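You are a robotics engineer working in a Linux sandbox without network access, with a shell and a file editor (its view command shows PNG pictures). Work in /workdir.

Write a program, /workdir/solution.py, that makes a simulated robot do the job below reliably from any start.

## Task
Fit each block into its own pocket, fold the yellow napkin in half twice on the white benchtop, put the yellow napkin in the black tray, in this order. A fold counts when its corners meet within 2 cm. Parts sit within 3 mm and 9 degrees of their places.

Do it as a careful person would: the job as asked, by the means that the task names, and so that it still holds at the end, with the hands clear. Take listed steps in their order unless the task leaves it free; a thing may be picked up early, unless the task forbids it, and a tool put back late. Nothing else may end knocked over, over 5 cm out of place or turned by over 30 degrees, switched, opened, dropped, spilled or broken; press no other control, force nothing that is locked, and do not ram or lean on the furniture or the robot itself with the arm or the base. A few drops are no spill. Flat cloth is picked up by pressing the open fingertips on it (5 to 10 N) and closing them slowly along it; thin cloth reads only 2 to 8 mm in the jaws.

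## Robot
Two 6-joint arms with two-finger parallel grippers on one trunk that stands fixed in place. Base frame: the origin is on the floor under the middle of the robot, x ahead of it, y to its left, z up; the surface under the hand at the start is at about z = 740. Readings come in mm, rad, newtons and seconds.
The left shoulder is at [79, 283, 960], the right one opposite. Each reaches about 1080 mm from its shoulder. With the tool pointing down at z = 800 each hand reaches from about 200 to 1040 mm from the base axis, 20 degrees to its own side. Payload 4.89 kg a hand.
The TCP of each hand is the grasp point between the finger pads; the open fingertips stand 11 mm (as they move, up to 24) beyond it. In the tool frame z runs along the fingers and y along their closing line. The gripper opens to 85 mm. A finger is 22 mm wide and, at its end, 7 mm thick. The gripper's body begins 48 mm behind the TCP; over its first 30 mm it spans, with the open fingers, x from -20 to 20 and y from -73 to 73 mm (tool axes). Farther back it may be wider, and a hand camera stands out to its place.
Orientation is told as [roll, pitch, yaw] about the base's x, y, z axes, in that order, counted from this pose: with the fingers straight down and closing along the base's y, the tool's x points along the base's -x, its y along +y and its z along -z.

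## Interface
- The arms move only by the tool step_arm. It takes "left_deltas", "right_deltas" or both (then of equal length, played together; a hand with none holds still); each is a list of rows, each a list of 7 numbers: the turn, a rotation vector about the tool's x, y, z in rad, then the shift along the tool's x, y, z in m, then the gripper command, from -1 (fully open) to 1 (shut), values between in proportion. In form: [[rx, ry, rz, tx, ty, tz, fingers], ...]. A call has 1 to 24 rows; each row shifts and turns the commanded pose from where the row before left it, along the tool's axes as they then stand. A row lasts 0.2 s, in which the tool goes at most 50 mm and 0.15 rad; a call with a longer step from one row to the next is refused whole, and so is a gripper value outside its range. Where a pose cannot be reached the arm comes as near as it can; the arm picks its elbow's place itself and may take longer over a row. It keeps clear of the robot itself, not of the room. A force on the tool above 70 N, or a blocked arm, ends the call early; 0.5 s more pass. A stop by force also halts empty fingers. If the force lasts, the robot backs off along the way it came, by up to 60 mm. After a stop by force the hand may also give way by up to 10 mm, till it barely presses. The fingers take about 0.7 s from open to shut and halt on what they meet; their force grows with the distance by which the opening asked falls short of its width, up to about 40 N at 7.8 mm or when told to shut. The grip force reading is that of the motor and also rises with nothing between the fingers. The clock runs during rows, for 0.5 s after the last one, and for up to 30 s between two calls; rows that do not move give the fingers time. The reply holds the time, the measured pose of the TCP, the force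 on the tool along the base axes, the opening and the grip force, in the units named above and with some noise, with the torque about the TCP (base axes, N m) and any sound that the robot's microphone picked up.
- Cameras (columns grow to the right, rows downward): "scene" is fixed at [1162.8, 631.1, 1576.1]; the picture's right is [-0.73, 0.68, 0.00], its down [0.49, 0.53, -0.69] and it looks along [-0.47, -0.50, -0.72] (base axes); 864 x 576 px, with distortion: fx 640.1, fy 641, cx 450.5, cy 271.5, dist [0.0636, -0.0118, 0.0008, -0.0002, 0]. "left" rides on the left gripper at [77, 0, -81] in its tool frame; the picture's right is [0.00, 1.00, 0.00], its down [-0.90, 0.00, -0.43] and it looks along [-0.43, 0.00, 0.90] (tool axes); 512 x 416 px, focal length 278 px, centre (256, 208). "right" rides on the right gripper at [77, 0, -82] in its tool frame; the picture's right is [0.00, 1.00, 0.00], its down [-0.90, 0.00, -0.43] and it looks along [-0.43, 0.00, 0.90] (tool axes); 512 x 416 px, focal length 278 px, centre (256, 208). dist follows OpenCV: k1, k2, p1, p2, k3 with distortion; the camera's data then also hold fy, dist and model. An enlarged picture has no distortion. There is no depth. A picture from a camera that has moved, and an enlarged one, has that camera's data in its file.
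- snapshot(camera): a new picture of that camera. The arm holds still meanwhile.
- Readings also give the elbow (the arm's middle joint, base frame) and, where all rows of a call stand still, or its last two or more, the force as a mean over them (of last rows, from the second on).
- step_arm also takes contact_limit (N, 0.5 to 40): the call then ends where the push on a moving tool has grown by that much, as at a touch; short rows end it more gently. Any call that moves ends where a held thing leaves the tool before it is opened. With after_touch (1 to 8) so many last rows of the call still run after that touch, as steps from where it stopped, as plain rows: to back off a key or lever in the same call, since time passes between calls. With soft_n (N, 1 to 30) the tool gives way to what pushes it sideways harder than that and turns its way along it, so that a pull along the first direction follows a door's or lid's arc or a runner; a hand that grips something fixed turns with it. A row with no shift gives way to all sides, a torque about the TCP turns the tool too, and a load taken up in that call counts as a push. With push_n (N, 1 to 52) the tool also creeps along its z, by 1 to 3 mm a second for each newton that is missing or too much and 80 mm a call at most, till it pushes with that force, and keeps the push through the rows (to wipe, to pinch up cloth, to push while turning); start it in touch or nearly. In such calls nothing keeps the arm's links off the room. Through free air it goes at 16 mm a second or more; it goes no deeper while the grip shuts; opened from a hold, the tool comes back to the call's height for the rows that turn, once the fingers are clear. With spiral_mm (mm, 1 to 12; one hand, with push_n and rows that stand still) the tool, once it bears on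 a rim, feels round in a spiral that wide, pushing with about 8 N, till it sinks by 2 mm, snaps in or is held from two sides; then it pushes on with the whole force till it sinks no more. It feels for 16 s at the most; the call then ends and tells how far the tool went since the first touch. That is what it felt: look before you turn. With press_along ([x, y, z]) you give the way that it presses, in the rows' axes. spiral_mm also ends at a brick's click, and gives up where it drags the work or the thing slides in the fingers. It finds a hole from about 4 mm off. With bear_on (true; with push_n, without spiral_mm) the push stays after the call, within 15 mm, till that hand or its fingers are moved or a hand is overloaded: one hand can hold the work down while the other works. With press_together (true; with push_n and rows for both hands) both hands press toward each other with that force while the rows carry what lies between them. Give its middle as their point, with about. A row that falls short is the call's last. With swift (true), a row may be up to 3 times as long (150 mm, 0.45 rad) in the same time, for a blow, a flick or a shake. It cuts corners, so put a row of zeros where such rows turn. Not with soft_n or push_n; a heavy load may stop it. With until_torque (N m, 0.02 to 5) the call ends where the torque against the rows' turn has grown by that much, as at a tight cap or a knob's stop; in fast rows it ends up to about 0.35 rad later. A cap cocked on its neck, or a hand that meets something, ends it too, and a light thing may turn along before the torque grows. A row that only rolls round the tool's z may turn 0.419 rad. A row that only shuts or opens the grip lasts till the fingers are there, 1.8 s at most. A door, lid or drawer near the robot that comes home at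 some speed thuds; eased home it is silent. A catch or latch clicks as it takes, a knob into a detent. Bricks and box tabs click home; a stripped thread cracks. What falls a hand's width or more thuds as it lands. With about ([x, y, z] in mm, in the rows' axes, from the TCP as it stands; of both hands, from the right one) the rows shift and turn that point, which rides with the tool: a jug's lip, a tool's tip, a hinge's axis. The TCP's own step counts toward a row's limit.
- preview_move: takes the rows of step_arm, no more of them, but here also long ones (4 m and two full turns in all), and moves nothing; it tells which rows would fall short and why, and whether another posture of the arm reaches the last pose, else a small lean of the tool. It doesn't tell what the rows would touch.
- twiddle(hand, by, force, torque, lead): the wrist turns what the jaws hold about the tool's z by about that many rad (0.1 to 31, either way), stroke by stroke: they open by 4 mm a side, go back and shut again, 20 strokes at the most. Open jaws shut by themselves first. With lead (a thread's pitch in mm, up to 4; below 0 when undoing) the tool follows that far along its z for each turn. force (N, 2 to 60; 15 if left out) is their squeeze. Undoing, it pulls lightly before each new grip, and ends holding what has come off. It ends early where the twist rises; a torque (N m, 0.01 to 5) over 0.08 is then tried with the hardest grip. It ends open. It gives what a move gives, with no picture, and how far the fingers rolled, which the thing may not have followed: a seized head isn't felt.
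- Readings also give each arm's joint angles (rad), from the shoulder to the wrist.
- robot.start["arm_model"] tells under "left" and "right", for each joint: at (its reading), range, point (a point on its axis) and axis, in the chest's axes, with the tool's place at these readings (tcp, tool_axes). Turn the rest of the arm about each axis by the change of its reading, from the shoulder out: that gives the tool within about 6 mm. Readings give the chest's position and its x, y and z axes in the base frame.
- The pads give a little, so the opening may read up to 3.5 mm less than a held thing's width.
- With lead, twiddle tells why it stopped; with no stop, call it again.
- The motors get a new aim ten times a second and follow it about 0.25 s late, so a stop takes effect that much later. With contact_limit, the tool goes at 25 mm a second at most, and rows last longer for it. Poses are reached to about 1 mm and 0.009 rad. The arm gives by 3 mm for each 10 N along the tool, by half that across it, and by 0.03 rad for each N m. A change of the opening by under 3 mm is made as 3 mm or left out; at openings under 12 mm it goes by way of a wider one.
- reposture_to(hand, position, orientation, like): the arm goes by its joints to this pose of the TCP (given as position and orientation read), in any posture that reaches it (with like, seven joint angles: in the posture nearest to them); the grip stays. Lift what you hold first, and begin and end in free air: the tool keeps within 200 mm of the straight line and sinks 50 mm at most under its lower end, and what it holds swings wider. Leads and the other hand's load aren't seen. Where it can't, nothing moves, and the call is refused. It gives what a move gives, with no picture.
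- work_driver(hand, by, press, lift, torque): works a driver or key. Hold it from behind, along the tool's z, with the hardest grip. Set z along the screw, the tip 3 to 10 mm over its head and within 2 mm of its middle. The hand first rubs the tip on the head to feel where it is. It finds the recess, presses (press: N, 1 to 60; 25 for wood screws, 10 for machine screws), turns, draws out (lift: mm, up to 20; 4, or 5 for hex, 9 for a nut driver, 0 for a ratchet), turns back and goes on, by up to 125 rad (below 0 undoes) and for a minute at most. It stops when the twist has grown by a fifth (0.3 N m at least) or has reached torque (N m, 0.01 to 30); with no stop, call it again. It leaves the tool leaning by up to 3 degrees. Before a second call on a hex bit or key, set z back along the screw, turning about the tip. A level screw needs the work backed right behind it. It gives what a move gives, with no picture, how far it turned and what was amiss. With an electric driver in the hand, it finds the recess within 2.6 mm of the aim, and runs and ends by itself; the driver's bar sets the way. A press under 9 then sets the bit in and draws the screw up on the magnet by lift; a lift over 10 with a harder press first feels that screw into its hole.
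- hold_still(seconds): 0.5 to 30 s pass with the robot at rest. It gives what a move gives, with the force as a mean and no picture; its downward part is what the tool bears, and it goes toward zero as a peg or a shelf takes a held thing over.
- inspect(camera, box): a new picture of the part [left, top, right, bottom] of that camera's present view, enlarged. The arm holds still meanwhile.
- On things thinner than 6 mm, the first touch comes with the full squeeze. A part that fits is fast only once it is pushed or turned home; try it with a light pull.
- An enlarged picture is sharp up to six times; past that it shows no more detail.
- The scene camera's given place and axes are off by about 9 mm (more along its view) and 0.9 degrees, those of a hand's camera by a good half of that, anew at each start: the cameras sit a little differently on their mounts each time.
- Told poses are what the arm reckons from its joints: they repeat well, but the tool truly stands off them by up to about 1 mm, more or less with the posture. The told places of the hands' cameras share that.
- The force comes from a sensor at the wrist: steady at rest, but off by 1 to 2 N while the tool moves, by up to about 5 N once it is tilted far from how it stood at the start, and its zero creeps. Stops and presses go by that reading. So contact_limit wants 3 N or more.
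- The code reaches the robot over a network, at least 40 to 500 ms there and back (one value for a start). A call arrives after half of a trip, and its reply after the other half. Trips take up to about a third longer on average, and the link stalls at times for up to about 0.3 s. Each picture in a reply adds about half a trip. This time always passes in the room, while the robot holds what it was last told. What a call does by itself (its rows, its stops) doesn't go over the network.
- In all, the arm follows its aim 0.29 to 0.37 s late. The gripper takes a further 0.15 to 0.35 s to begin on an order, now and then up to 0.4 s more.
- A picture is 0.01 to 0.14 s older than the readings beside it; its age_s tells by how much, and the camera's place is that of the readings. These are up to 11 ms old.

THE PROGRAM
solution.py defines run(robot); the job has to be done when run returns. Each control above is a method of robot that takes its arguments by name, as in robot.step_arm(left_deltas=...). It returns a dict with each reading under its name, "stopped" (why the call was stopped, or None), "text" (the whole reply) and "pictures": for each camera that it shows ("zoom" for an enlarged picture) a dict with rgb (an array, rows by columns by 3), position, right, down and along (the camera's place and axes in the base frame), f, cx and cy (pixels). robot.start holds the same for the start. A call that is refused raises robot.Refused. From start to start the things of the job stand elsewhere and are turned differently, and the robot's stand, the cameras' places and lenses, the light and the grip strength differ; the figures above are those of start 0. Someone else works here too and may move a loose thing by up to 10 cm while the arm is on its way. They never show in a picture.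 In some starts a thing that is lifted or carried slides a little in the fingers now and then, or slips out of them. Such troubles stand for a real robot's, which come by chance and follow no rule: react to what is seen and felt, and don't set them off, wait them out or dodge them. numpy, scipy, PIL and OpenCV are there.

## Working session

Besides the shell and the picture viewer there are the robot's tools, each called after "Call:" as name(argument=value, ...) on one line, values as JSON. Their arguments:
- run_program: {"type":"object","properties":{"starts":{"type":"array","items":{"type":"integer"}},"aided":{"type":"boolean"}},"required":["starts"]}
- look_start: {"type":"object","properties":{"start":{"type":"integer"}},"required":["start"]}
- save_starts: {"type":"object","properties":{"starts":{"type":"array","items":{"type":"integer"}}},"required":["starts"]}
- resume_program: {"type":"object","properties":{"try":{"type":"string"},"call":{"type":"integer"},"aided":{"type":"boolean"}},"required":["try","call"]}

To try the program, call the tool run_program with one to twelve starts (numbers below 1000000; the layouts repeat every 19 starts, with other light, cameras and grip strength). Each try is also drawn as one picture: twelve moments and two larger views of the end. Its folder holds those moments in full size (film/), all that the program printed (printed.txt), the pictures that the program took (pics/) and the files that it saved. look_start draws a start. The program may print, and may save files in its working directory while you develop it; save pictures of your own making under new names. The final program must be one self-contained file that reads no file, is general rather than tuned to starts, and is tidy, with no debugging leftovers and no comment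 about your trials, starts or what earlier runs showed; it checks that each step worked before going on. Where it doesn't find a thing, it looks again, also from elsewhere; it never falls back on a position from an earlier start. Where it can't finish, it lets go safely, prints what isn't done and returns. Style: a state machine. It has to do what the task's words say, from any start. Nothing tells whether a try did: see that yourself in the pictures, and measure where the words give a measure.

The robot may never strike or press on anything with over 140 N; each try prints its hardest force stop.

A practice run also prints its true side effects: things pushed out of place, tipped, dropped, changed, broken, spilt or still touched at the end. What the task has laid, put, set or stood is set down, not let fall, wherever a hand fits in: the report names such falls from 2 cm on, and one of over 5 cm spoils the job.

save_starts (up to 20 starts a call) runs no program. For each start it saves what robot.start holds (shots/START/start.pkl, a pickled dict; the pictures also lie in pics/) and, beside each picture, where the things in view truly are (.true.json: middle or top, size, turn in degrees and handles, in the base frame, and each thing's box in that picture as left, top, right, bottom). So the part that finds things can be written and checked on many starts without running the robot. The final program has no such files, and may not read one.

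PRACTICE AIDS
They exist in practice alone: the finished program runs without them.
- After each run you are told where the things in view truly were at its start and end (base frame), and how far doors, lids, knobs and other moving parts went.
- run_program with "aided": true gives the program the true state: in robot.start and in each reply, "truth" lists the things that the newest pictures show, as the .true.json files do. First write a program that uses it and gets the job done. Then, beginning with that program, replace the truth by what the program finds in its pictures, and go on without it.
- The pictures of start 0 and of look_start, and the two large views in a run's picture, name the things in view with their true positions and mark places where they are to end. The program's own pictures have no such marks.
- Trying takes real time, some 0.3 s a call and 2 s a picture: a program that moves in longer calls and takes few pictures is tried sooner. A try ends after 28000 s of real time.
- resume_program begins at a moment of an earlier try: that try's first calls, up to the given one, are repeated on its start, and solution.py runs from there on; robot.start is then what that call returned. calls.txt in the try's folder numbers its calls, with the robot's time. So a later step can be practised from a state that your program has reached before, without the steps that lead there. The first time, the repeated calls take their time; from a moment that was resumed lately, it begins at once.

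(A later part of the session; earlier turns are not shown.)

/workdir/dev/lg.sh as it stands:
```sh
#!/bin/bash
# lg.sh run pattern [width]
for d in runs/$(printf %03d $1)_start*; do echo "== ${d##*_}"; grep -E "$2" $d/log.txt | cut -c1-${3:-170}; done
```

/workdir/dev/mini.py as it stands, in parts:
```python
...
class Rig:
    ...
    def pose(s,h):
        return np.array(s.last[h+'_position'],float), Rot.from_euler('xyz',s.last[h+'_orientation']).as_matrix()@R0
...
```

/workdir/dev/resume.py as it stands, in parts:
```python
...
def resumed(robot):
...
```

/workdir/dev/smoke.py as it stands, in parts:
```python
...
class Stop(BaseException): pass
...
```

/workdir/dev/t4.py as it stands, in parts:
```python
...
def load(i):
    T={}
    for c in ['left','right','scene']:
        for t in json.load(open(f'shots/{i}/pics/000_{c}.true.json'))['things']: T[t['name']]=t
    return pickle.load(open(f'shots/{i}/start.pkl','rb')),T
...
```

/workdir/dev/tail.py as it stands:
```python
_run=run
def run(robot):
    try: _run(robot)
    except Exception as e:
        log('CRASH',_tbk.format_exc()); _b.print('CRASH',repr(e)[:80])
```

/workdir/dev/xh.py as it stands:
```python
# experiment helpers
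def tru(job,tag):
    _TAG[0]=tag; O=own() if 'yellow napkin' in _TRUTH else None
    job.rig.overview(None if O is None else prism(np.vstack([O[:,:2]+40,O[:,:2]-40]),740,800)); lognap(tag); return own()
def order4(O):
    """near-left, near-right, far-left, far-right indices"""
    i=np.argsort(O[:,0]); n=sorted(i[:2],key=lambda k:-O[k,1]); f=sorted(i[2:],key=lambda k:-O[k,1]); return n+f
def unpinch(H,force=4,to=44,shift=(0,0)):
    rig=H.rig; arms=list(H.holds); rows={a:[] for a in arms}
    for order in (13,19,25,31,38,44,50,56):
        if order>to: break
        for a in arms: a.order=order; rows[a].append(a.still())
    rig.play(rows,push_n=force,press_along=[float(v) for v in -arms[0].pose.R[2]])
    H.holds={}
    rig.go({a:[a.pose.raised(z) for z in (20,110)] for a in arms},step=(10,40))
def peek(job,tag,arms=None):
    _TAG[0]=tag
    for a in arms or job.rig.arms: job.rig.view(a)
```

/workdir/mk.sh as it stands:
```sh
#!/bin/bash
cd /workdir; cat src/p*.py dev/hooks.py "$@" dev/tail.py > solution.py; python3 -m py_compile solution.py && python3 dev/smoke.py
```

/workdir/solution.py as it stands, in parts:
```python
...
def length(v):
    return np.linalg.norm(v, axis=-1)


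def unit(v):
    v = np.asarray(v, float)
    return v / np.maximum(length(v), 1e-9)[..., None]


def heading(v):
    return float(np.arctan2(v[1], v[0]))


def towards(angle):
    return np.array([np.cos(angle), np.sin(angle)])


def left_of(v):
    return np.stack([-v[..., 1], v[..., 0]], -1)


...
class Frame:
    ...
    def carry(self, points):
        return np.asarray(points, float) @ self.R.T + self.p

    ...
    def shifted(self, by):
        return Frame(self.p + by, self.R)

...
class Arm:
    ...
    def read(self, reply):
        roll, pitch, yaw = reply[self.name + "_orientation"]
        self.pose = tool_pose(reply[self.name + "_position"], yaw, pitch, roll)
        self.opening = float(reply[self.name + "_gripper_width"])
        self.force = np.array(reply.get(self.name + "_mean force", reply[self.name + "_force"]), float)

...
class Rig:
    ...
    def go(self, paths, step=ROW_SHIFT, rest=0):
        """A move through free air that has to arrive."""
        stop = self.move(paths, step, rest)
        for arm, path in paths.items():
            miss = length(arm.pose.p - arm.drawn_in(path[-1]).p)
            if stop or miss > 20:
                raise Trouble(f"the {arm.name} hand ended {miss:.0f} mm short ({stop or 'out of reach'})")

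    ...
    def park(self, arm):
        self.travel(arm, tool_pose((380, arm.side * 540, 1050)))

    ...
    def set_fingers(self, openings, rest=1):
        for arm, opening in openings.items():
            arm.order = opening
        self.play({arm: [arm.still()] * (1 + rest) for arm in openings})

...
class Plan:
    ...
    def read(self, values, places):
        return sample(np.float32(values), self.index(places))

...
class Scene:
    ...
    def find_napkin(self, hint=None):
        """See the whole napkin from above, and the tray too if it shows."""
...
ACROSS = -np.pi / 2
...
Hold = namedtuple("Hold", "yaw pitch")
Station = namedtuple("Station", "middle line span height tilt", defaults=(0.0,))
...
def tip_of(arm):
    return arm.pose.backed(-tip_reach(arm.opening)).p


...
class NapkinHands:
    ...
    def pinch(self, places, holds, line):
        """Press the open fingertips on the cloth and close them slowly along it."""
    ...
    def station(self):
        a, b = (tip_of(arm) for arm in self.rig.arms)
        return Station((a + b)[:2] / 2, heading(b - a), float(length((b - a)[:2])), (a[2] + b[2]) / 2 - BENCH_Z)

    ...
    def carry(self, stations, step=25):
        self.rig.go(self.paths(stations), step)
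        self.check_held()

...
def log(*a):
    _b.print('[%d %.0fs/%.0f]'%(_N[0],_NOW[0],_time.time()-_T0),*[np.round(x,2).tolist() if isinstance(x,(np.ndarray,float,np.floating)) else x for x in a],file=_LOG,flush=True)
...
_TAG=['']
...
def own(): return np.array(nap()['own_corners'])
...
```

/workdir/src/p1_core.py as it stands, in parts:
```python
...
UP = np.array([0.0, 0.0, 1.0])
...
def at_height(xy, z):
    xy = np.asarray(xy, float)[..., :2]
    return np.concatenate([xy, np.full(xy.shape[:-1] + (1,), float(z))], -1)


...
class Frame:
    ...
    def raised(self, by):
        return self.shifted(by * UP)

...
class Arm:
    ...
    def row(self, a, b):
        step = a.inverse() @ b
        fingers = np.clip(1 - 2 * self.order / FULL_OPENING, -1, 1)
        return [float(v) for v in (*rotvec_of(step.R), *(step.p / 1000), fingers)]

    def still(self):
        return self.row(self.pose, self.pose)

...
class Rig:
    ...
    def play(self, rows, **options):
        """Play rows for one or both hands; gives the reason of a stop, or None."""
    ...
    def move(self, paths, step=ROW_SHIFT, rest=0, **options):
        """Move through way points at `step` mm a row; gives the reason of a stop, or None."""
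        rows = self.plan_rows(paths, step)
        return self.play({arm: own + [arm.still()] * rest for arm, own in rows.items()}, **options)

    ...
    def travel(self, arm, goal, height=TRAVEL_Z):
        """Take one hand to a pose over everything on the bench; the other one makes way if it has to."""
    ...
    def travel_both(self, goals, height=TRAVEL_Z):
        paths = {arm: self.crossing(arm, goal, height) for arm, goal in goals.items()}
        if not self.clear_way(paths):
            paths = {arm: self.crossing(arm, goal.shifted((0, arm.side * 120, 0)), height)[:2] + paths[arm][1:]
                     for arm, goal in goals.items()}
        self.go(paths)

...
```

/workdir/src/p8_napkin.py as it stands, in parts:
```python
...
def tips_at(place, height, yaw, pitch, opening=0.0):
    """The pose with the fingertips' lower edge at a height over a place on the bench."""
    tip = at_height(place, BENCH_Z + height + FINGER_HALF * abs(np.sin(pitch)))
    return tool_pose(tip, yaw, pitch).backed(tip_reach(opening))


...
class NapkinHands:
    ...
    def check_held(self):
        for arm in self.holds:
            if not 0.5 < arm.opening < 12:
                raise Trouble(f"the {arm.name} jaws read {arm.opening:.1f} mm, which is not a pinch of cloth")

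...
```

```bash
cd /workdir; cat dev/smoke.py; dev/lg.sh 10 "NAP|CLOTH|PINCH|TAUT|PRINT|CRASH|step_arm" 230; python3 dev/sh.py 4 480 10_15 a_,b_ x
```

```text
# crude offline smoke test: kinematic robot that always returns the start pictures
import pickle,runpy,os,numpy as np,tempfile
from scipy.spatial.transform import Rotation as Ro
S=pickle.load(open('/workdir/shots/3/start.pkl','rb')); os.chdir(tempfile.mkdtemp())
class Stop(BaseException): pass
class Robot:
    class Refused(Exception): pass
    start=S; n=0
    def __init__(s): s.r={k:v for k,v in S.items() if k!='pictures'}; s.r.update(stopped=None,text='')
    def tick(s):
        s.n+=1
        if s.n>12: raise Stop
    def step_arm(s,**kw):
        s.tick()
        for a in('left','right'):
            D=np.diag([-1.,1,-1]); R=Ro.from_euler('xyz',s.r[a+'_orientation']).as_matrix()@D; p=np.array(s.r[a+'_position'],float)
            for row in kw.get(a+'_deltas',[]): p=p+R@np.array(row[3:6])*1000; R=R@Ro.from_rotvec(row[:3]).as_matrix()
            s.r[a+'_position']=p.tolist(); s.r[a+'_orientation']=Ro.from_matrix(R@D).as_euler('xyz').tolist()
        return dict(s.r)
    def hold_still(s,seconds): return dict(s.r)
    def snapshot(s,camera): s.tick(); return dict(pictures={camera:S['pictures'][camera]},text='',stopped=None)
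    def inspect(s,camera,box): s.tick(); return dict(pictures={'zoom':S['pictures'][camera]},text='',stopped=None)
try: runpy.run_path('/workdir/solution.py')['run'](Robot())
except Stop: print('smoke ok')
if os.path.exists('log.txt') and 'CRASH' in open('log.txt').read(): print(open('log.txt').read()[-900:])
== start15
[1 0s/434] NAP begin [[915, -20, 744], [596, -30, 759], [598, -357, 756], [917, -350, 741]] open 0.97 top 759.0
[1 0s/434] PINCH ('l', [610.0, -46.0], [0, 0], 'corner at 21') ('r', [612.0, -341.0], [3.14, 0.0], 'corner at 21')
[2 500s/436]   step_arm 14  l p[609.4, -45.2, 832.0] a[-1.571, 0.002, -0.002] f[-1.0, 0.0, 0.1] w38.1 r p[612.5, -341.2, 833.3] a[1.567, -0.003, -0.002] f[-0.3, -0.9, 0.2] w38.1
[3 501s/437]   step_arm 2  l p[609.7, -45.9, 801.3] a[-1.571, 0.002, -0.002] f[-0.3, 0.0, 0.1] w37.7 r p[612.4, -341.3, 801.4] a[1.576, -0.003, -0.003] f[-0.1, -0.6, 0.0] w38.1
[4 504s/440]   step_arm 10 {'contact_limit': 4} l p[610.2, -46.3, 764.1] a[-1.571, 0.002, 0.0] f[-0.7, 0.5, 1.6] w38.1 r p[613.0, -341.2, 764.3] a[1.569, 0.005, -0.002] f[-1.2, -0.3, 1.4] w38.1 stopped in row 10 (right hand): the 
[5 513s/461]   step_arm 7 {'push_n': 7.0, 'press_along': [-0.0, -0.0, 1.0]} l p[609.9, -46.2, 765.4] a[-1.571, -0.005, 0.002] f[0.2, -0.5, 6.8] w1.5 r p[612.4, -341.2, 765.6] a[1.569, 0.004, -0.007] f[0.9, 0.2, 6.8] w2.2
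[6 514s/464]   step_arm 2  l p[609.4, -45.5, 782.0] a[-1.571, -0.004, -0.002] f[-0.5, -0.2, -0.5] w1.5 r p[612.0, -341.1, 782.5] a[1.569, 0.005, -0.002] f[-0.1, 0.1, -0.6] w2.2
[6 514s/464] PINCHED [1.5, 2.2]
[9 514s/467] NAP a_pinched [[889, -19, 745], [610, -66, 787], [612, -359, 769], [895, -351, 741]] open 0.88 top 787.0
[10 516s/472]   step_arm 6  l p[609.7, -46.2, 779.2] a[-1.562, 0.007, 0.003] f[-0.2, -0.3, -0.1] w1.5 r p[612.0, -340.7, 778.6] a[1.578, -0.003, 0.002] f[-0.4, -0.5, 0.5] w2.2
[11 518s/476]   step_arm 4 {'contact_limit': 4} l p[608.9, -46.0, 766.3] a[-1.56, -0.005, 0.0] f[0.0, -0.1, 1.5] w1.5 r p[612.0, -341.4, 767.2] a[1.576, -0.003, 0.001] f[-0.6, 0.3, 1.1] w1.9 stopped in row 4 (right hand): the forc
[12 521s/483]   step_arm 6 {'push_n': 4, 'press_along': [0.004999979166692708, -0.0, 0.9999875000260416]} l p[609.3, -45.8, 763.9] a[-1.562, 0.002, 0.002] f[-0.6, 0.4, 2.3] w44.4 r p[611.9, -341.2, 763.5] a[1.585, -0.0, 0.004] f[-
[13 523s/487]   step_arm 5  l p[609.5, -44.8, 872.7] a[-1.562, 0.002, 0.0] f[-0.3, 0.7, -0.7] w44.4 r p[612.0, -341.3, 871.9] a[1.585, -0.0, 0.004] f[-0.3, -0.7, -0.4] w44.4
[16 523s/490] NAP a_released [[867, -7, 743], [574, -40, 743], [588, -355, 759], [887, -338, 741]] open 0.88 top 761.0
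[16 523s/490] PINCH ('l', [849.0, -23.0], [0.0, 0.0], 'corner at 24') ('r', [869.0, -322.0], [3.14, 0.0], 'corner at 24')
[17 526s/493]   step_arm 8  l p[849.0, -22.9, 831.8] a[-1.506, -0.005, -0.005] f[-0.7, -0.3, 0.5] w38.5 r p[869.1, -322.7, 832.4] a[1.637, -0.0, 0.0] f[-0.3, -0.2, 0.5] w38.5
[18 528s/494]   step_arm 2  l p[848.9, -22.9, 800.7] a[-1.498, -0.001, 0.003] f[-0.1, 0.5, 0.4] w38.5 r p[869.2, -322.7, 800.8] a[1.635, -0.0, -0.002] f[-0.2, 0.0, 0.0] w38.5
[19 530s/498]   step_arm 10 {'contact_limit': 4} l p[849.1, -22.9, 764.1] a[-1.506, -0.002, 0.001] f[0.0, -0.4, 1.2] w38.5 r p[869.2, -321.6, 764.6] a[1.635, -0.0, 0.0] f[-0.6, -0.3, 1.6] w38.5 stopped in row 10 (right hand): the 
[20 538s/518]   step_arm 7 {'push_n': 7.0, 'press_along': [-0.0, -0.0, 1.0]} l p[849.7, -23.4, 765.2] a[-1.508, 0.002, 0.005] f[-1.5, 0.4, 7.1] w1.9 r p[869.9, -321.6, 765.7] a[1.637, 0.004, 0.0] f[-1.7, -0.2, 6.9] w3.0
[21 540s/523]   step_arm 2  l p[848.9, -22.8, 780.6] a[-1.508, 0.002, 0.004] f[-0.5, 0.2, -0.5] w1.9 r p[869.4, -321.4, 782.1] a[1.637, 0.002, 0.003] f[0.0, -0.1, -0.9] w1.9
[21 540s/523] PINCHED [1.9, 1.9]
[24 540s/526] NAP b_pinched [[848, -17, 773], [574, -40, 744], [582, -357, 757], [870, -338, 757]] open 0.88 top 773.0
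[25 544s/538]   step_arm 14  l p[699.2, -36.5, 865.3] a[-1.499, -0.002, -0.002] f[-0.1, 0.2, 0.3] w1.9 r p[718.6, -334.5, 864.3] a[1.637, 0.002, -0.002] f[0.1, -0.2, 0.3] w1.9
[28 544s/542] NAP b_top [[699, -30, 857], [575, -40, 745], [582, -357, 756], [720, -351, 839]] open 0.53 top 857.0
[29 547s/555]   step_arm 9  l p[612.4, -48.5, 775.8] a[-1.548, -0.002, -0.003] f[0.4, 0.5, 0.5] w1.9 r p[619.2, -348.2, 775.5] a[1.595, -0.002, -0.004] f[0.1, -0.5, 0.2] w1.9
[32 547s/559] NAP b_low [[612, -42, 768], [566, -51, 742], [576, -360, 741], [620, -364, 751]] open 0.45 top 768.0
[33 549s/566]   step_arm 2  l p[612.5, -48.4, 775.8] a[-1.548, -0.002, -0.003] f[0.2, 0.5, 0.1] w38.1 r p[619.5, -348.1, 775.5] a[1.595, -0.002, -0.002] f[-0.0, -0.5, 0.2] w38.1
[36 549s/570] NAP b_open [[625, -47, 766], [556, -45, 738], [576, -360, 741], [633, -364, 743]] open 0.47 top 766.0
[37 552s/575]   step_arm 5  l p[612.1, -48.6, 866.1] a[-1.548, -0.002, -0.003] f[0.0, 0.5, -0.3] w38.1 r p[619.0, -348.1, 865.4] a[1.595, -0.0, -0.004] f[0.0, -0.5, -0.6] w38.1
[40 552s/578] NAP b_up [[626, -48, 766], [556, -45, 740], [575, -360, 741], [634, -364, 743]] open 0.47 top 766.0
[42 556s/583] NAP b_later [[626, -48, 766], [556, -45, 740], [575, -360, 741], [634, -364, 743]] open 0.47 top 766.0
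[43 559s/587]   step_arm 15  r p[380.5, -539.4, 1049.3] a[0.003, 0.003, 0.004] f[-0.7, -0.5, 0.4] w38.1
[44 562s/590]   step_arm 10  l p[631.1, -155.9, 1134.9] a[-1.579, -0.084, 0.12] f[-1.2, 0.6, 0.7] w38.1
[46 562s/592] NAP  [[626, -48, 766], [556, -45, 740], [575, -360, 741], [634, -364, 743]] open 0.47 top 766.0
[46 562s/592] CLOTH area 0.49 sides [156.0, 332.0, 163.0, 341.0] misfit 9.2 hems [(162, 2), (142, 1), (117, 0)]
```

View /workdir/v/a.png

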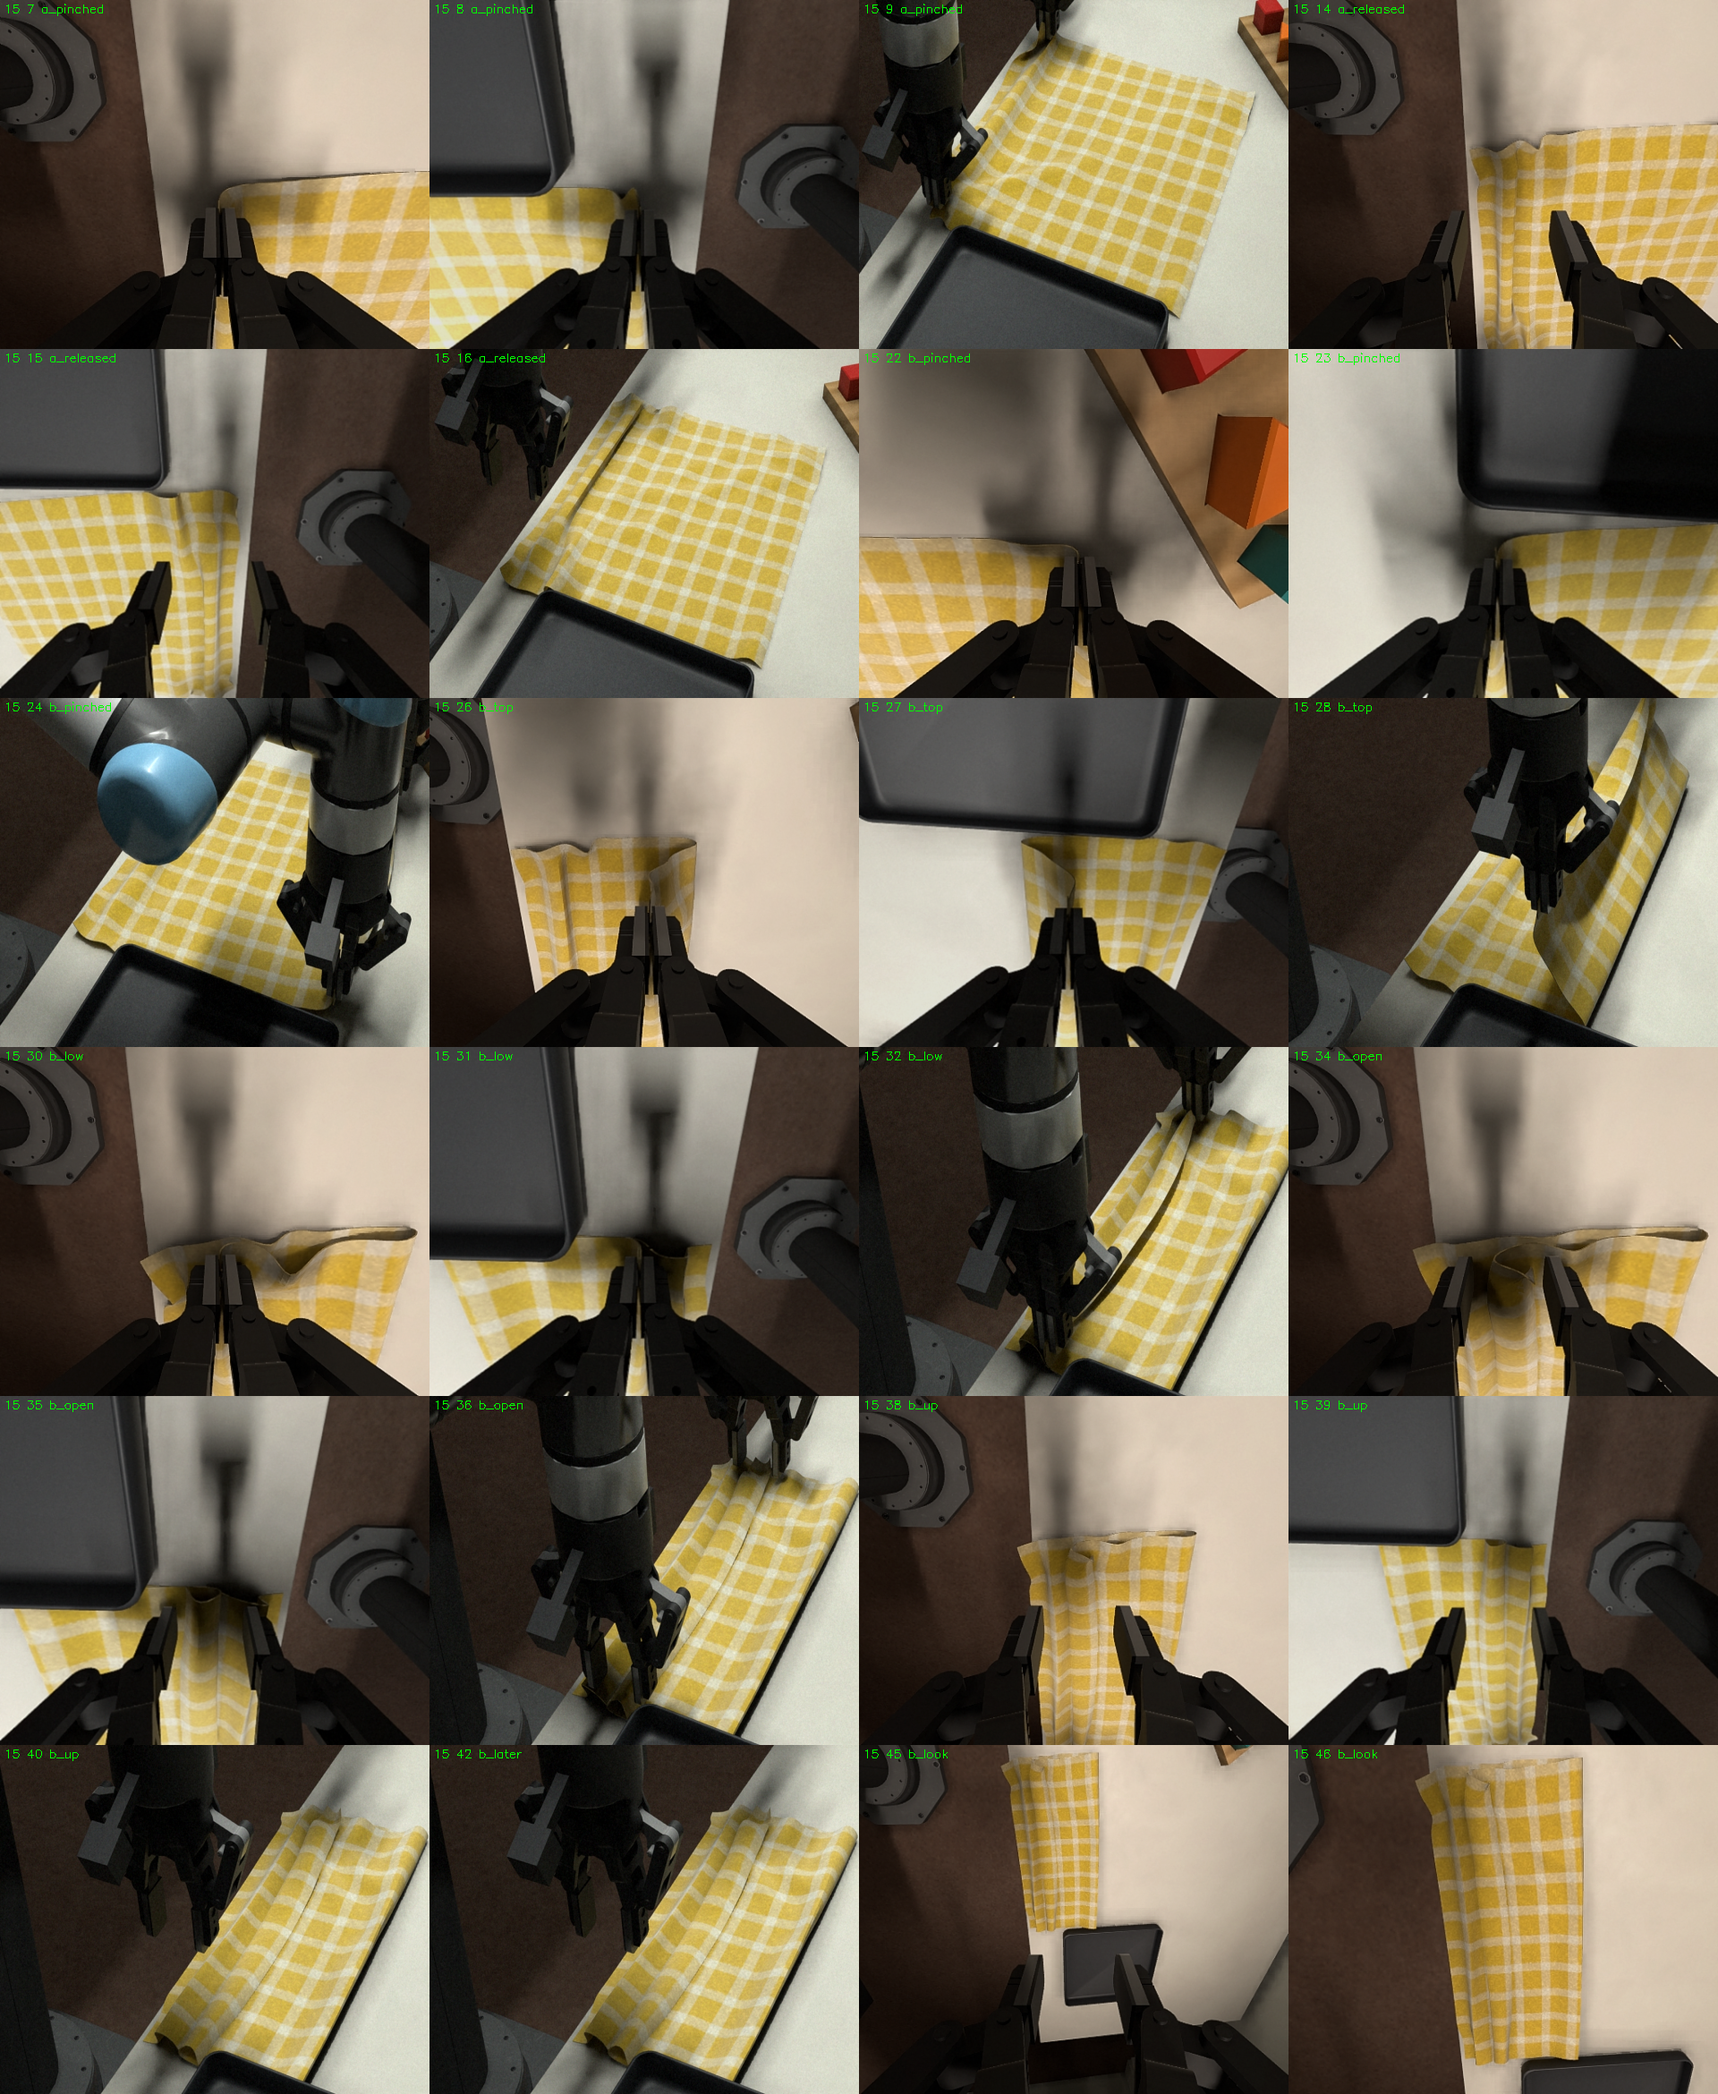

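```bash
cd /workdir
sed -i 's/^try: runpy.run_path(.\/workdir\/solution.py.)\[.run.\](Robot())/G=runpy.run_path("\/workdir\/solution.py")\ntry: G["run"](Robot())/' dev/smoke.py
python3 - <<'E'
import re
s=open('/workdir/dev/smoke.py').read()
s=s.replace("class Stop(","import json; TR=json.load(open('/workdir/shots/3/pics/000_scene.true.json'))['things']\nclass Stop(")
s=s.replace("text='',stopped=None)","text='',stopped=None,truth=TR)").replace("[-900:]","[-500:]")
open('/workdir/dev/smoke.py','w').write(s)
E
cat >> dev/xh.py <<'E'
def gaps(tag):
    O=own(); D=length(O[:,None]-O); D2=length(O[:,None,:2]-O[:,:2]); log('GAPS',tag,'3d',np.int32(D[np.triu_indices(4,1)]).tolist(),'2d',np.int32(D2[np.triu_indices(4,1)]).tolist())
def lay(H,end,drop,runup=90,way=None,tilt=0.0,release=6,job=None,tag=''):
    """end: station of the held line; trailing toward way"""
    way=towards(end.line-np.pi/2) if way is None else way
    at=lambda back,h,t=0.0: end._replace(middle=end.middle-way*back,height=h,tilt=t)
    total=drop+runup
    here=H.station() if len(H.holds)==2 else end._replace(middle=tip_of(list(H.holds)[0])[:2])
    H.carry([here._replace(height=drop+25),at(total,drop+25)],step=20)
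    if job: tru(job,tag+'hang')
    H.carry([at(total,drop+8),at(total-runup-5,drop-45,tilt*0.3)],step=15)
    if job: tru(job,tag+'touch')
    H.carry([at(40,40,tilt),at(0,release+6,tilt)],step=15)
    if job: tru(job,tag+'low'); peek(job,tag+'low',list(H.holds))
E
cat > dev/x1.py <<'E'
def run(robot):
    job=resumed(robot); H=job.napkin_hands; rig=job.rig; L,R=rig.arms
    O=tru(job,'begin'); nl,nr,fl,fr=order4(O); P=O[:,:2]
    ml=P[fl]+165*unit(P[nl]-P[fl]); mr=P[fr]+165*unit(P[nr]-P[fr]); u=unit(mr-ml)
    places={L:ml+16*u,R:mr-16*u}; line=heading(u); span=length(places[L]-places[R])
    H.pinch(places,{L:Hold(0,0),R:Hold(np.pi,0)},line)
    end=Station(np.array([650,-185.]),ACROSS,span,6)
    lay(H,end,146,job=job,tag='a_',tilt=0.5)
    H.holds={}; rig.set_fingers({L:22,R:22})
    rig.go({a:[a.pose.shifted(d) for d in ((-25,0,6),(-30,0,100))] for a in (L,R)},step=(10,30)); peek(job,'a_up'); O=tru(job,'a_up'); gaps('fold1')
    rig.park(R); _TAG[0]='a_look'; c=job.scene.find_napkin(np.array([700,-190]))
    # fold 2, one hand at the middle
    P=O[:,:2]; a=(P[nl]+P[fl])/2; b=(P[nr]+P[fr])/2; u=unit(b-a); inward=-left_of(u)
    place=(a+b)/2+inward*60
    H.pinch({L:place},{L:Hold(0,0)},heading(left_of(u))); peek(job,'b_pinched',[L]); tru(job,'b_pinched')
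    end=Station(place+(0,-70),heading(left_of(u)),0,6)
    lay(H,end,146,job=job,tag='b_',tilt=0.5,release=10)
    H.holds={}; rig.set_fingers({L:26})
    rig.go({a:[a.pose.shifted(d) for d in ((0,-25,6),(0,-30,100))] for a in (L,)},step=(10,30)); peek(job,'b_up',[L]); O=tru(job,'b_up'); gaps('fold2')
    _TAG[0]='b_look'; c=job.scene.find_napkin(np.array([700,-190]))
E
./mk.sh dev/resume.py dev/xh.py dev/x1.py
```

```text
CRASH Trouble('the fingertips came to rest -8 mm over the bench')
olution.py", line 2068, in run
    H.pinch(places,{L:Hold(0,0),R:Hold(np.pi,0)},line)
    ~~~~~~~^^^^^^^^^^^^^^^^^^^^^^^^^^^^^^^^^^^^^^^^^^^
  File "/workdir/solution.py", line 2010, in _pi2
    _pi(self,places,holds,line); log('PINCHED',[a.opening for a in holds])
    ~~~^^^^^^^^^^^^^^^^^^^^^^^^
  File "/workdir/solution.py", line 1708, in pinch
    raise Trouble(f"the fingertips came to rest {height:.0f} mm over the bench")
<run_path>.Trouble: the fingertips came to rest -8 mm over the bench
```

Call:
resume_program(try="009_start15", call=267, aided=true)

```text
start 15: the program ran to its end; ended at 571 s after 50 calls; force stops 0; side effects: none; picture: runs/011_start15/film.png
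truly, at the start (base frame, mm): block board middle [955.0, 77.0, 750.0], turned 40.0 degrees; square block middle [925.0, 253.0, 761.0], turned 166.0 degrees; round block middle [708.0, 32.0, 761.0], turned -103.0 degrees; hexagonal block middle [652.0, -49.0, 761.0], turned -45.0 degrees; triangular block middle [817.0, 362.0, 761.0], turned 133.0 degrees; oblong block middle [677.0, 112.0, 761.0], turned -30.0 degrees; half-round block middle [810.0, 13.0, 761.0], turned -86.0 degrees; pentagonal block middle [741.0, 303.0, 761.0], turned 18.0 degrees; oval block middle [792.0, 108.0, 761.0], turned -159.0 degrees; trapezoid block middle [647.0, 395.0, 761.0], turned -75.0 degrees; yellow napkin middle [818.0, -199.0, 760.0], its own corners [[808.0, -108.0, 741.0], [742.0, -179.0, 741.0], [819.0, -292.0, 741.0], [905.0, -139.0, 741.0]], 27% lying open; white benchtop top [925.0, -150.0, 740.0], turned -90.0 degrees; kit tray top [770.0, -485.0, 744.0], turned -90.0 degrees; black tray middle [770.0, -485.0, 755.0], turned -90.0 degrees
truly, at the end (base frame, mm): block board middle [955.0, 77.0, 750.0], turned 40.0 degrees; square block middle [877.0, 84.0, 768.0], turned 129.0 degrees; round block middle [919.0, 119.0, 768.0], turned -95.0 degrees; hexagonal block middle [962.0, 155.0, 768.0], turned -21.0 degrees; triangular block middle [910.0, 37.0, 768.0], turned 160.0 degrees; oblong block middle [955.0, 77.0, 768.0], turned 39.0 degrees; half-round block middle [997.0, 114.0, 768.0], turned 40.0 degrees; pentagonal block middle [948.0, 0.0, 768.0], turned -33.0 degrees; oval block middle [990.0, 34.0, 768.0], turned -141.0 degrees; trapezoid block middle [1034.0, 69.0, 768.0], turned 40.0 degrees; yellow napkin middle [729.0, -160.0, 754.0], its own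 corners [[804.0, -125.0, 741.0], [786.0, -34.0, 743.0], [666.0, -217.0, 741.0], [737.0, -119.0, 758.0]], 28% lying open; white benchtop top [925.0, -150.0, 740.0], turned -90.0 degrees; kit tray top [770.0, -485.0, 744.0], turned -90.0 degrees
```

```bash
cd /workdir; dev/lg.sh 11 "NAP|CLOTH|PINCH|TAUT|PRINT|CRASH|GAPS" 200; python3 dev/sh.py 5 380 11_15 a_,b_ x
```

```text
== start15
[1 0s/4] NAP begin [[915, -20, 744], [596, -30, 759], [598, -357, 756], [917, -350, 741]] open 0.97 top 759.0
[1 0s/4] PINCH ('l', [750.0, -41.0], [0, 0], 'corner at 155') ('r', [752.0, -338.0], [3.14, 0.0], 'corner at 155')
[6 515s/49] PINCHED [2.2, 1.9]
[8 519s/67] NAP a_hang [[888, -15, 767], [872, -19, 768], [871, -352, 764], [876, -344, 764]] open 0.09 top 928.0
[10 522s/82] NAP a_touch [[886, -21, 741], [850, -28, 741], [871, -353, 741], [879, -347, 741]] open 0.31 top 857.0
[12 525s/101] NAP a_low [[797, -15, 746], [783, -36, 741], [799, -352, 741], [799, -348, 742]] open 0.48 top 766.0
[19 529s/121] NAP a_up [[798, -15, 746], [783, -36, 741], [799, -352, 741], [799, -348, 742]] open 0.49 top 752.0
[19 529s/121] GAPS fold1 3d [26, 337, 333, 316, 312, 4] 2d [25, 337, 333, 316, 312, 4]
[25 538s/133] NAP  [[798, -15, 746], [783, -36, 741], [799, -352, 741], [799, -348, 742]] open 0.49 top 752.0
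[25 538s/133] CLOTH area 0.5 sides [335.0, 165.0, 335.0, 163.0] misfit 4.94 hems [(340, 2), (330, 2), (165, 2), (160, 2)]
[25 538s/133] PINCH ('l', [735.0, -189.0], [0, 0], 'corner at 161')
[30 552s/170] PINCHED [1.9]
[32 552s/172] NAP b_pinched [[827, -55, 744], [790, -47, 741], [795, -347, 741], [793, -318, 743]] open 0.46 top 774.0
[34 556s/193] NAP b_hang [[776, -46, 767], [787, -22, 741], [659, -186, 741], [730, -71, 767]] open 0.21 top 923.0
[36 559s/208] NAP b_touch [[764, -64, 742], [787, -22, 741], [664, -197, 741], [720, -76, 742]] open 0.25 top 853.0
[38 562s/224] NAP b_low [[804, -125, 741], [786, -34, 745], [666, -217, 741], [736, -120, 758]] open 0.28 top 796.0
[43 566s/237] NAP b_up [[804, -125, 741], [786, -34, 743], [666, -217, 741], [737, -119, 758]] open 0.28 top 796.0
[43 566s/237] GAPS fold2 3d [92, 165, 69, 218, 99, 122] 2d [92, 165, 67, 218, 98, 121]
[46 571s/242] NAP  [[804, -125, 741], [786, -34, 743], [666, -217, 741], [737, -119, 758]] open 0.28 top 796.0
[46 571s/242] CLOTH area 0.28 sides [226.0, 177.0, 149.0, 241.0] misfit 60.0 hems [(97, 0), (95, 0), (57, 2), (57, 1)]
```

View /workdir/v/a.png

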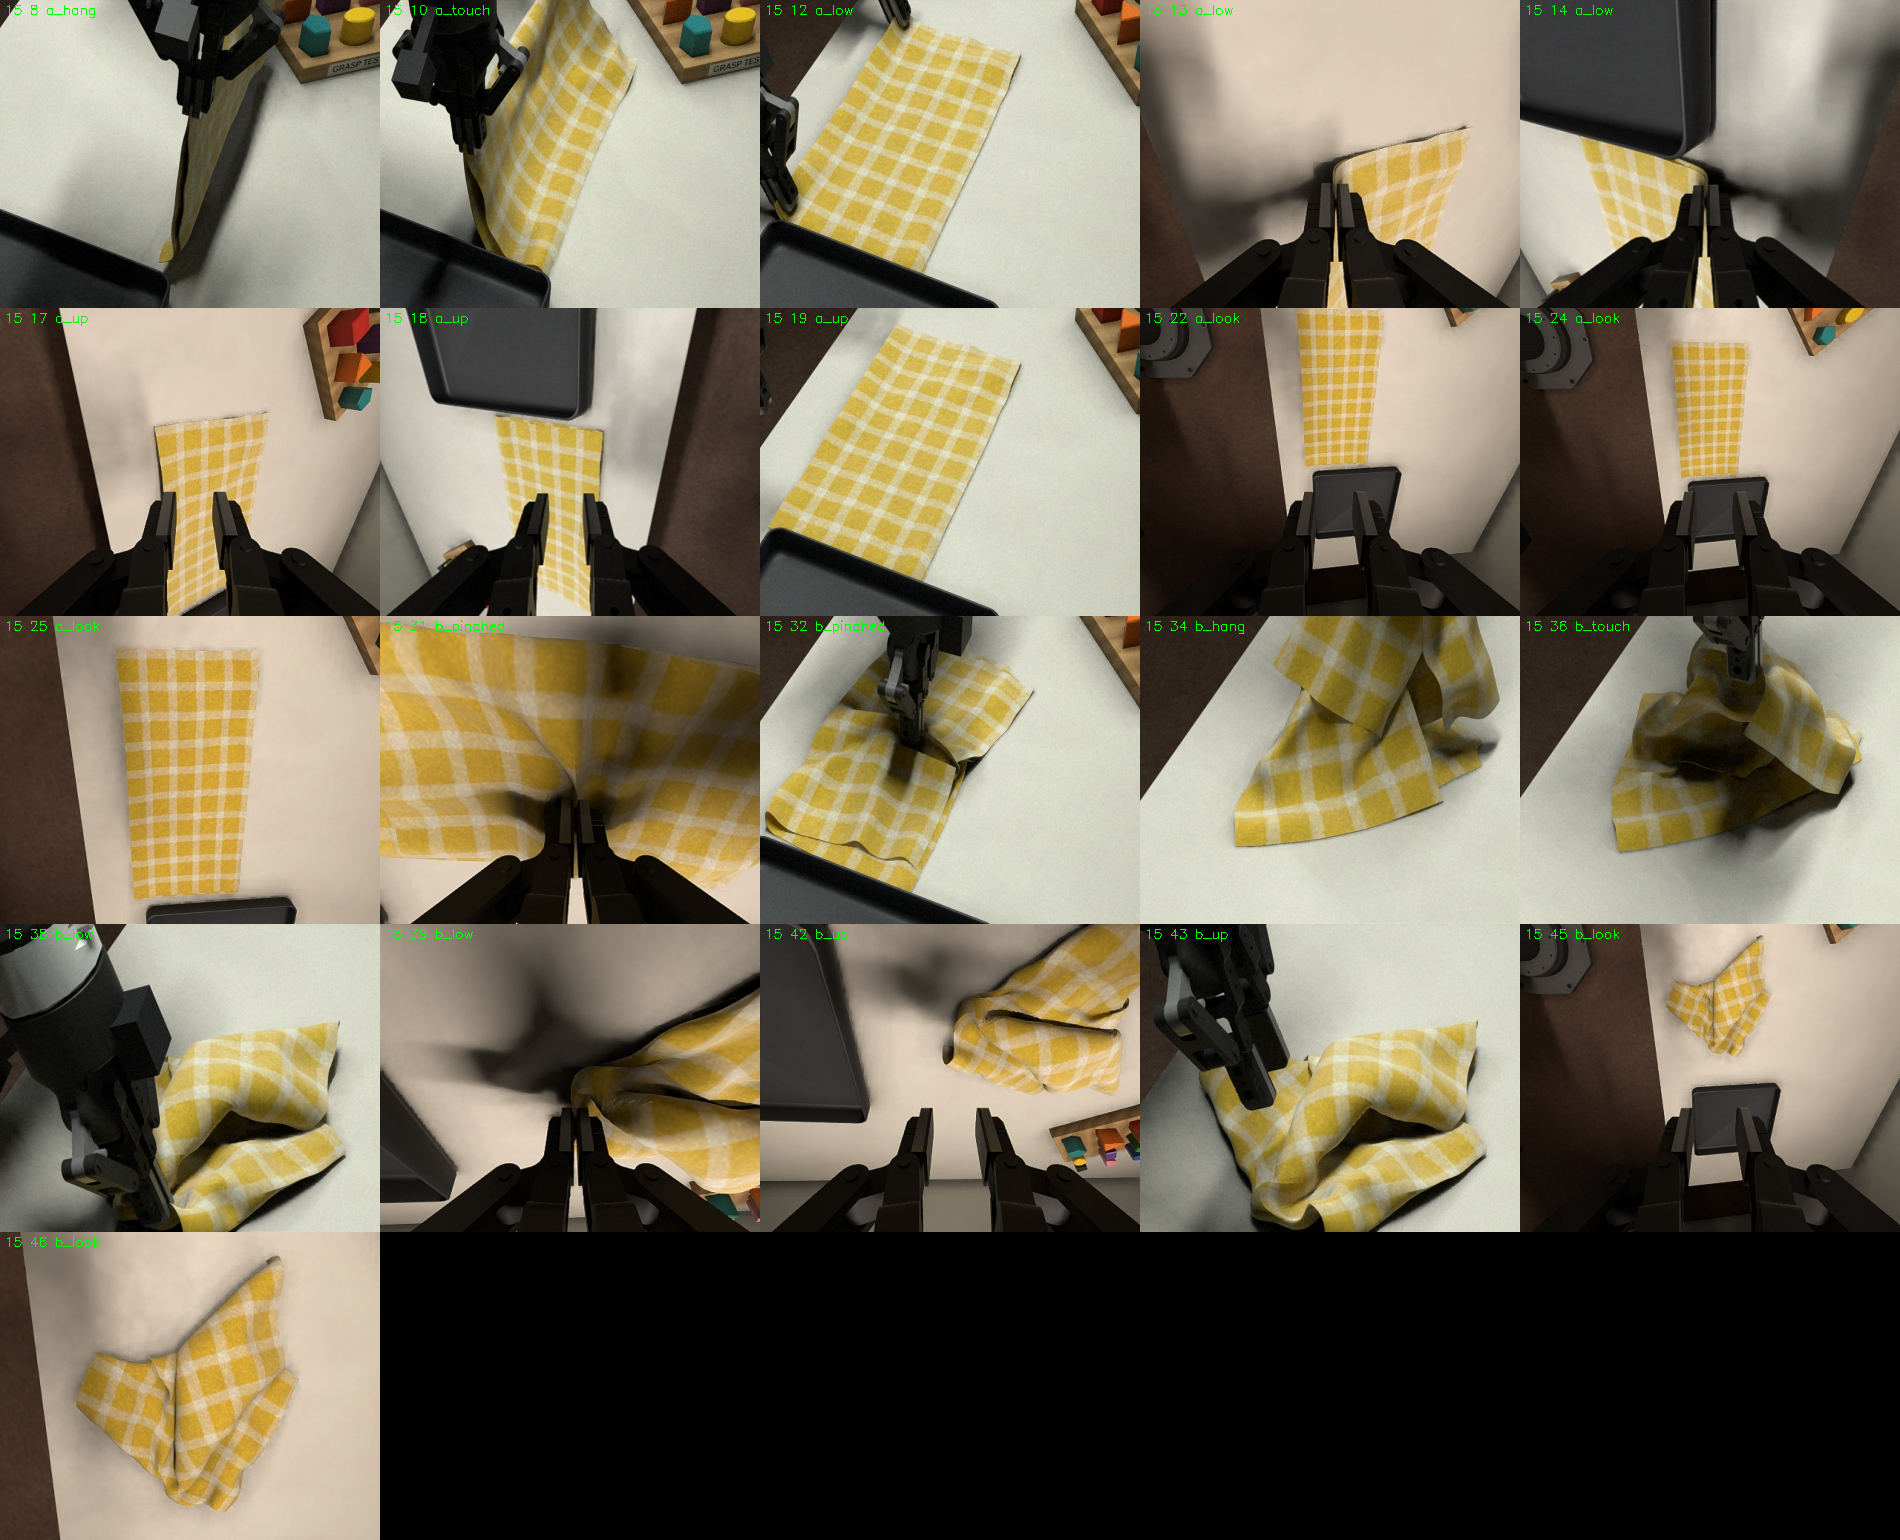

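```bash
cd /workdir
cat >> dev/xh.py <<'E'
def gather(H,places,holds,line,inward,opening=38.0,force=7.0,stepw=6.25):
    """inner finger stays at places; the outer one sweeps the hem in"""
    rig=H.rig; inward=at_height(inward,0)
    poses={a:tips_at(places[a]-inward[:2]*opening/2,0,line+h.yaw,h.pitch,opening) for a,h in holds.items()}
    for a in holds: a.order=opening
    if len(holds)==2: rig.travel_both({a:p.raised(70) for a,p in poses.items()})
    else: rig.travel(*next((a,p.raised(70)) for a,p in poses.items()))
    rig.go({a:[p.raised(25)] for a,p in poses.items()},step=20); H.holds=dict(holds)
    for pitch in {h.pitch for h in holds.values()}:
        arms=[a for a in holds if holds[a].pitch==pitch]
        rig.move({a:[poses[a].raised(-8)] for a in arms},step=5,contact_limit=4)
        rows={a:[a.still()] for a in arms}; last=opening
        for order in (*np.arange(opening-stepw,12.4,-stepw),0):
            for a in arms:
                a.order=order; rows[a].append(a.row(a.pose,a.pose.shifted(inward*(last-max(order,4))/2))); rows[a].append(a.still())
            last=order
        rig.play(rows,push_n=force,press_along=[float(v) for v in -poses[arms[0]].R[2]])
    log('GATHERED',[(a.opening,(tip_of(a)-at_height(places[a],740)).round().tolist()) for a in holds])
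def release(H,way,opening=22,back=25,rise=6):
    arms=list(H.holds); H.holds={}; H.rig.set_fingers({a:opening for a in arms}); w=at_height(way,0)
    H.rig.go({a:[a.pose.shifted(d) for d in (w*back+UP*rise,w*(back+5)+UP*100)] for a in arms},step=(10,30))
E
cat > dev/x1.py <<'E'
def run(robot):
    job=resumed(robot); H=job.napkin_hands; rig=job.rig; L,R=rig.arms
    O=tru(job,'begin')
    for tag,deep,tilt,rel in (('a',37,0.5,12),('b',37,0.8,18),('c',25,0.8,18),('d',18,0.8,18)):
        nl,nr,fl,fr=order4(O); P=O[:,:2]; u=unit(P[fr]-P[fl]); inward=-left_of(u); line=heading(u)
        places={L:P[fl]+16*u+deep*inward,R:P[fr]-16*u+deep*inward}; span=length(places[L]-places[R])
        gather(H,places,{L:Hold(0,0),R:Hold(np.pi,0)},line,inward); tru(job,tag+'_pinched')
        H.check_held(); s=H.station()
        H.carry([s._replace(height=60,middle=s.middle+30*inward)],step=15); tru(job,tag+'_lift'); peek(job,tag+'_lift')
        end=Station(np.array([615,-180.]),ACROSS,span,6)
        lay(H,end,330-deep,runup=105,tilt=tilt,release=rel-6); tru(job,tag+'_low'); peek(job,tag+'_low',[L])
        release(H,(-1,0)); peek(job,tag+'_up'); O=tru(job,tag+'_up')
E
./mk.sh dev/resume.py dev/xh.py dev/x1.py | tail -3
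```

```text
<run_path>.Trouble: the left jaws read 85.1 mm, which is not a pinch of cloth
```

Call:
resume_program(try="009_start15", call=267, aided=true)

```text
start 15: the program ran to its end; ended at 574 s after 51 calls; force stops 0; side effects: kit napkin is still touched; picture: runs/012_start15/film.png
truly, at the start (base frame, mm): block board middle [955.0, 77.0, 750.0], turned 40.0 degrees; square block middle [925.0, 253.0, 761.0], turned 166.0 degrees; round block middle [708.0, 32.0, 761.0], turned -103.0 degrees; hexagonal block middle [652.0, -49.0, 761.0], turned -45.0 degrees; triangular block middle [817.0, 362.0, 761.0], turned 133.0 degrees; oblong block middle [677.0, 112.0, 761.0], turned -30.0 degrees; half-round block middle [810.0, 13.0, 761.0], turned -86.0 degrees; pentagonal block middle [741.0, 303.0, 761.0], turned 18.0 degrees; oval block middle [792.0, 108.0, 761.0], turned -159.0 degrees; trapezoid block middle [647.0, 395.0, 761.0], turned -75.0 degrees; yellow napkin middle [818.0, -199.0, 760.0], its own corners [[808.0, -108.0, 741.0], [742.0, -179.0, 741.0], [819.0, -292.0, 741.0], [905.0, -139.0, 741.0]], 27% lying open; white benchtop top [925.0, -150.0, 740.0], turned -90.0 degrees; kit tray top [770.0, -485.0, 744.0], turned -90.0 degrees; black tray middle [770.0, -485.0, 755.0], turned -90.0 degrees
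truly, at the end (base frame, mm): block board middle [955.0, 77.0, 750.0], turned 40.0 degrees; square block middle [877.0, 84.0, 768.0], turned 129.0 degrees; round block middle [919.0, 119.0, 768.0], turned -95.0 degrees; hexagonal block middle [962.0, 155.0, 768.0], turned -21.0 degrees; triangular block middle [910.0, 37.0, 768.0], turned 160.0 degrees; oblong block middle [955.0, 77.0, 768.0], turned 39.0 degrees; half-round block middle [997.0, 114.0, 768.0], turned 40.0 degrees; pentagonal block middle [948.0, 0.0, 768.0], turned -33.0 degrees; oval block middle [990.0, 34.0, 768.0], turned -141.0 degrees; trapezoid block middle [1034.0, 69.0, 768.0], turned 40.0 degrees; yellow napkin middle [727.0, -179.0, 742.0], its own corners [[850.0, -16.0, 754.0], [649.0, -14.0, 742.0], [643.0, -351.0, 741.0], [868.0, -340.0, 740.0]], 83% lying open; white benchtop top [925.0, -150.0, 740.0], turned -90.0 degrees; kit tray top [770.0, -485.0, 744.0], turned -90.0 degrees; black tray middle [770.0, -485.0, 755.0], turned -90.0 degrees
CRASH Trouble('the right jaws read 0.0 mm, which is not a pinch of cloth')
```

```bash
cd /workdir; dev/lg.sh 12 "NAP|CLOTH|PINCH|TAUT|PRINT|CRASH|GAPS|GATH|Trouble" 200; python3 dev/sh.py 6 320 12_15 a_low,a_up,b_low,b_up,c_low,c_up,d_low,d_up,a_lift,b_lift,c_lift,d_lift x
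```

```text
== start15
[1 0s/5] NAP begin [[915, -20, 744], [596, -30, 759], [598, -357, 756], [917, -350, 741]] open 0.97 top 759.0
[5 508s/29] GATHERED [(1.9, [-25.0, 16.0, 1.0]), (1.9, [4.0, 1.0, 2.0])]
[6 508s/30] NAP a_pinched [[880, -20, 751], [603, -27, 760], [605, -356, 756], [884, -348, 741]] open 0.88 top 764.0
[8 510s/37] NAP a_lift [[828, -23, 763], [603, -27, 760], [605, -356, 756], [855, -348, 795]] open 0.74 top 810.0
[15 526s/105] NAP a_low [[643, -38, 768], [847, -7, 741], [881, -341, 741], [615, -344, 753]] open 0.79 top 768.0
[21 530s/117] NAP a_up [[650, -27, 745], [847, -7, 741], [881, -341, 741], [614, -350, 753]] open 0.8 top 758.0
[25 540s/137] GATHERED [(1.9, [4.0, -0.0, 2.0]), (2.2, [3.0, 1.0, 2.0])]
[26 540s/138] NAP b_pinched [[656, -26, 744], [815, -10, 740], [846, -343, 740], [625, -355, 751]] open 0.72 top 758.0
[28 542s/147] NAP b_lift [[656, -26, 744], [782, -13, 767], [813, -350, 770], [625, -355, 751]] open 0.6 top 811.0
[36 559s/216] NAP b_low [[882, -12, 750], [645, -12, 748], [639, -349, 750], [881, -342, 741]] open 0.84 top 770.0
[42 563s/230] NAP b_up [[882, -12, 750], [645, -13, 742], [639, -349, 741], [880, -342, 741]] open 0.85 top 753.0
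[46 573s/252] GATHERED [(2.2, [-6.0, 5.0, 1.0]), (0.0, [3.0, 0.0, 2.0])]
[47 573s/253] NAP c_pinched [[850, -16, 754], [649, -14, 742], [643, -351, 741], [868, -340, 740]] open 0.83 top 755.0
[47 573s/253] CRASH Traceback (most recent call last):
    raise Trouble(f"the {arm.name} jaws read {arm.opening:.1f} mm, which is not a pinch of cloth")
<run_path>.Trouble: the right jaws read 0.0 mm, which is not a pinch of cloth
```

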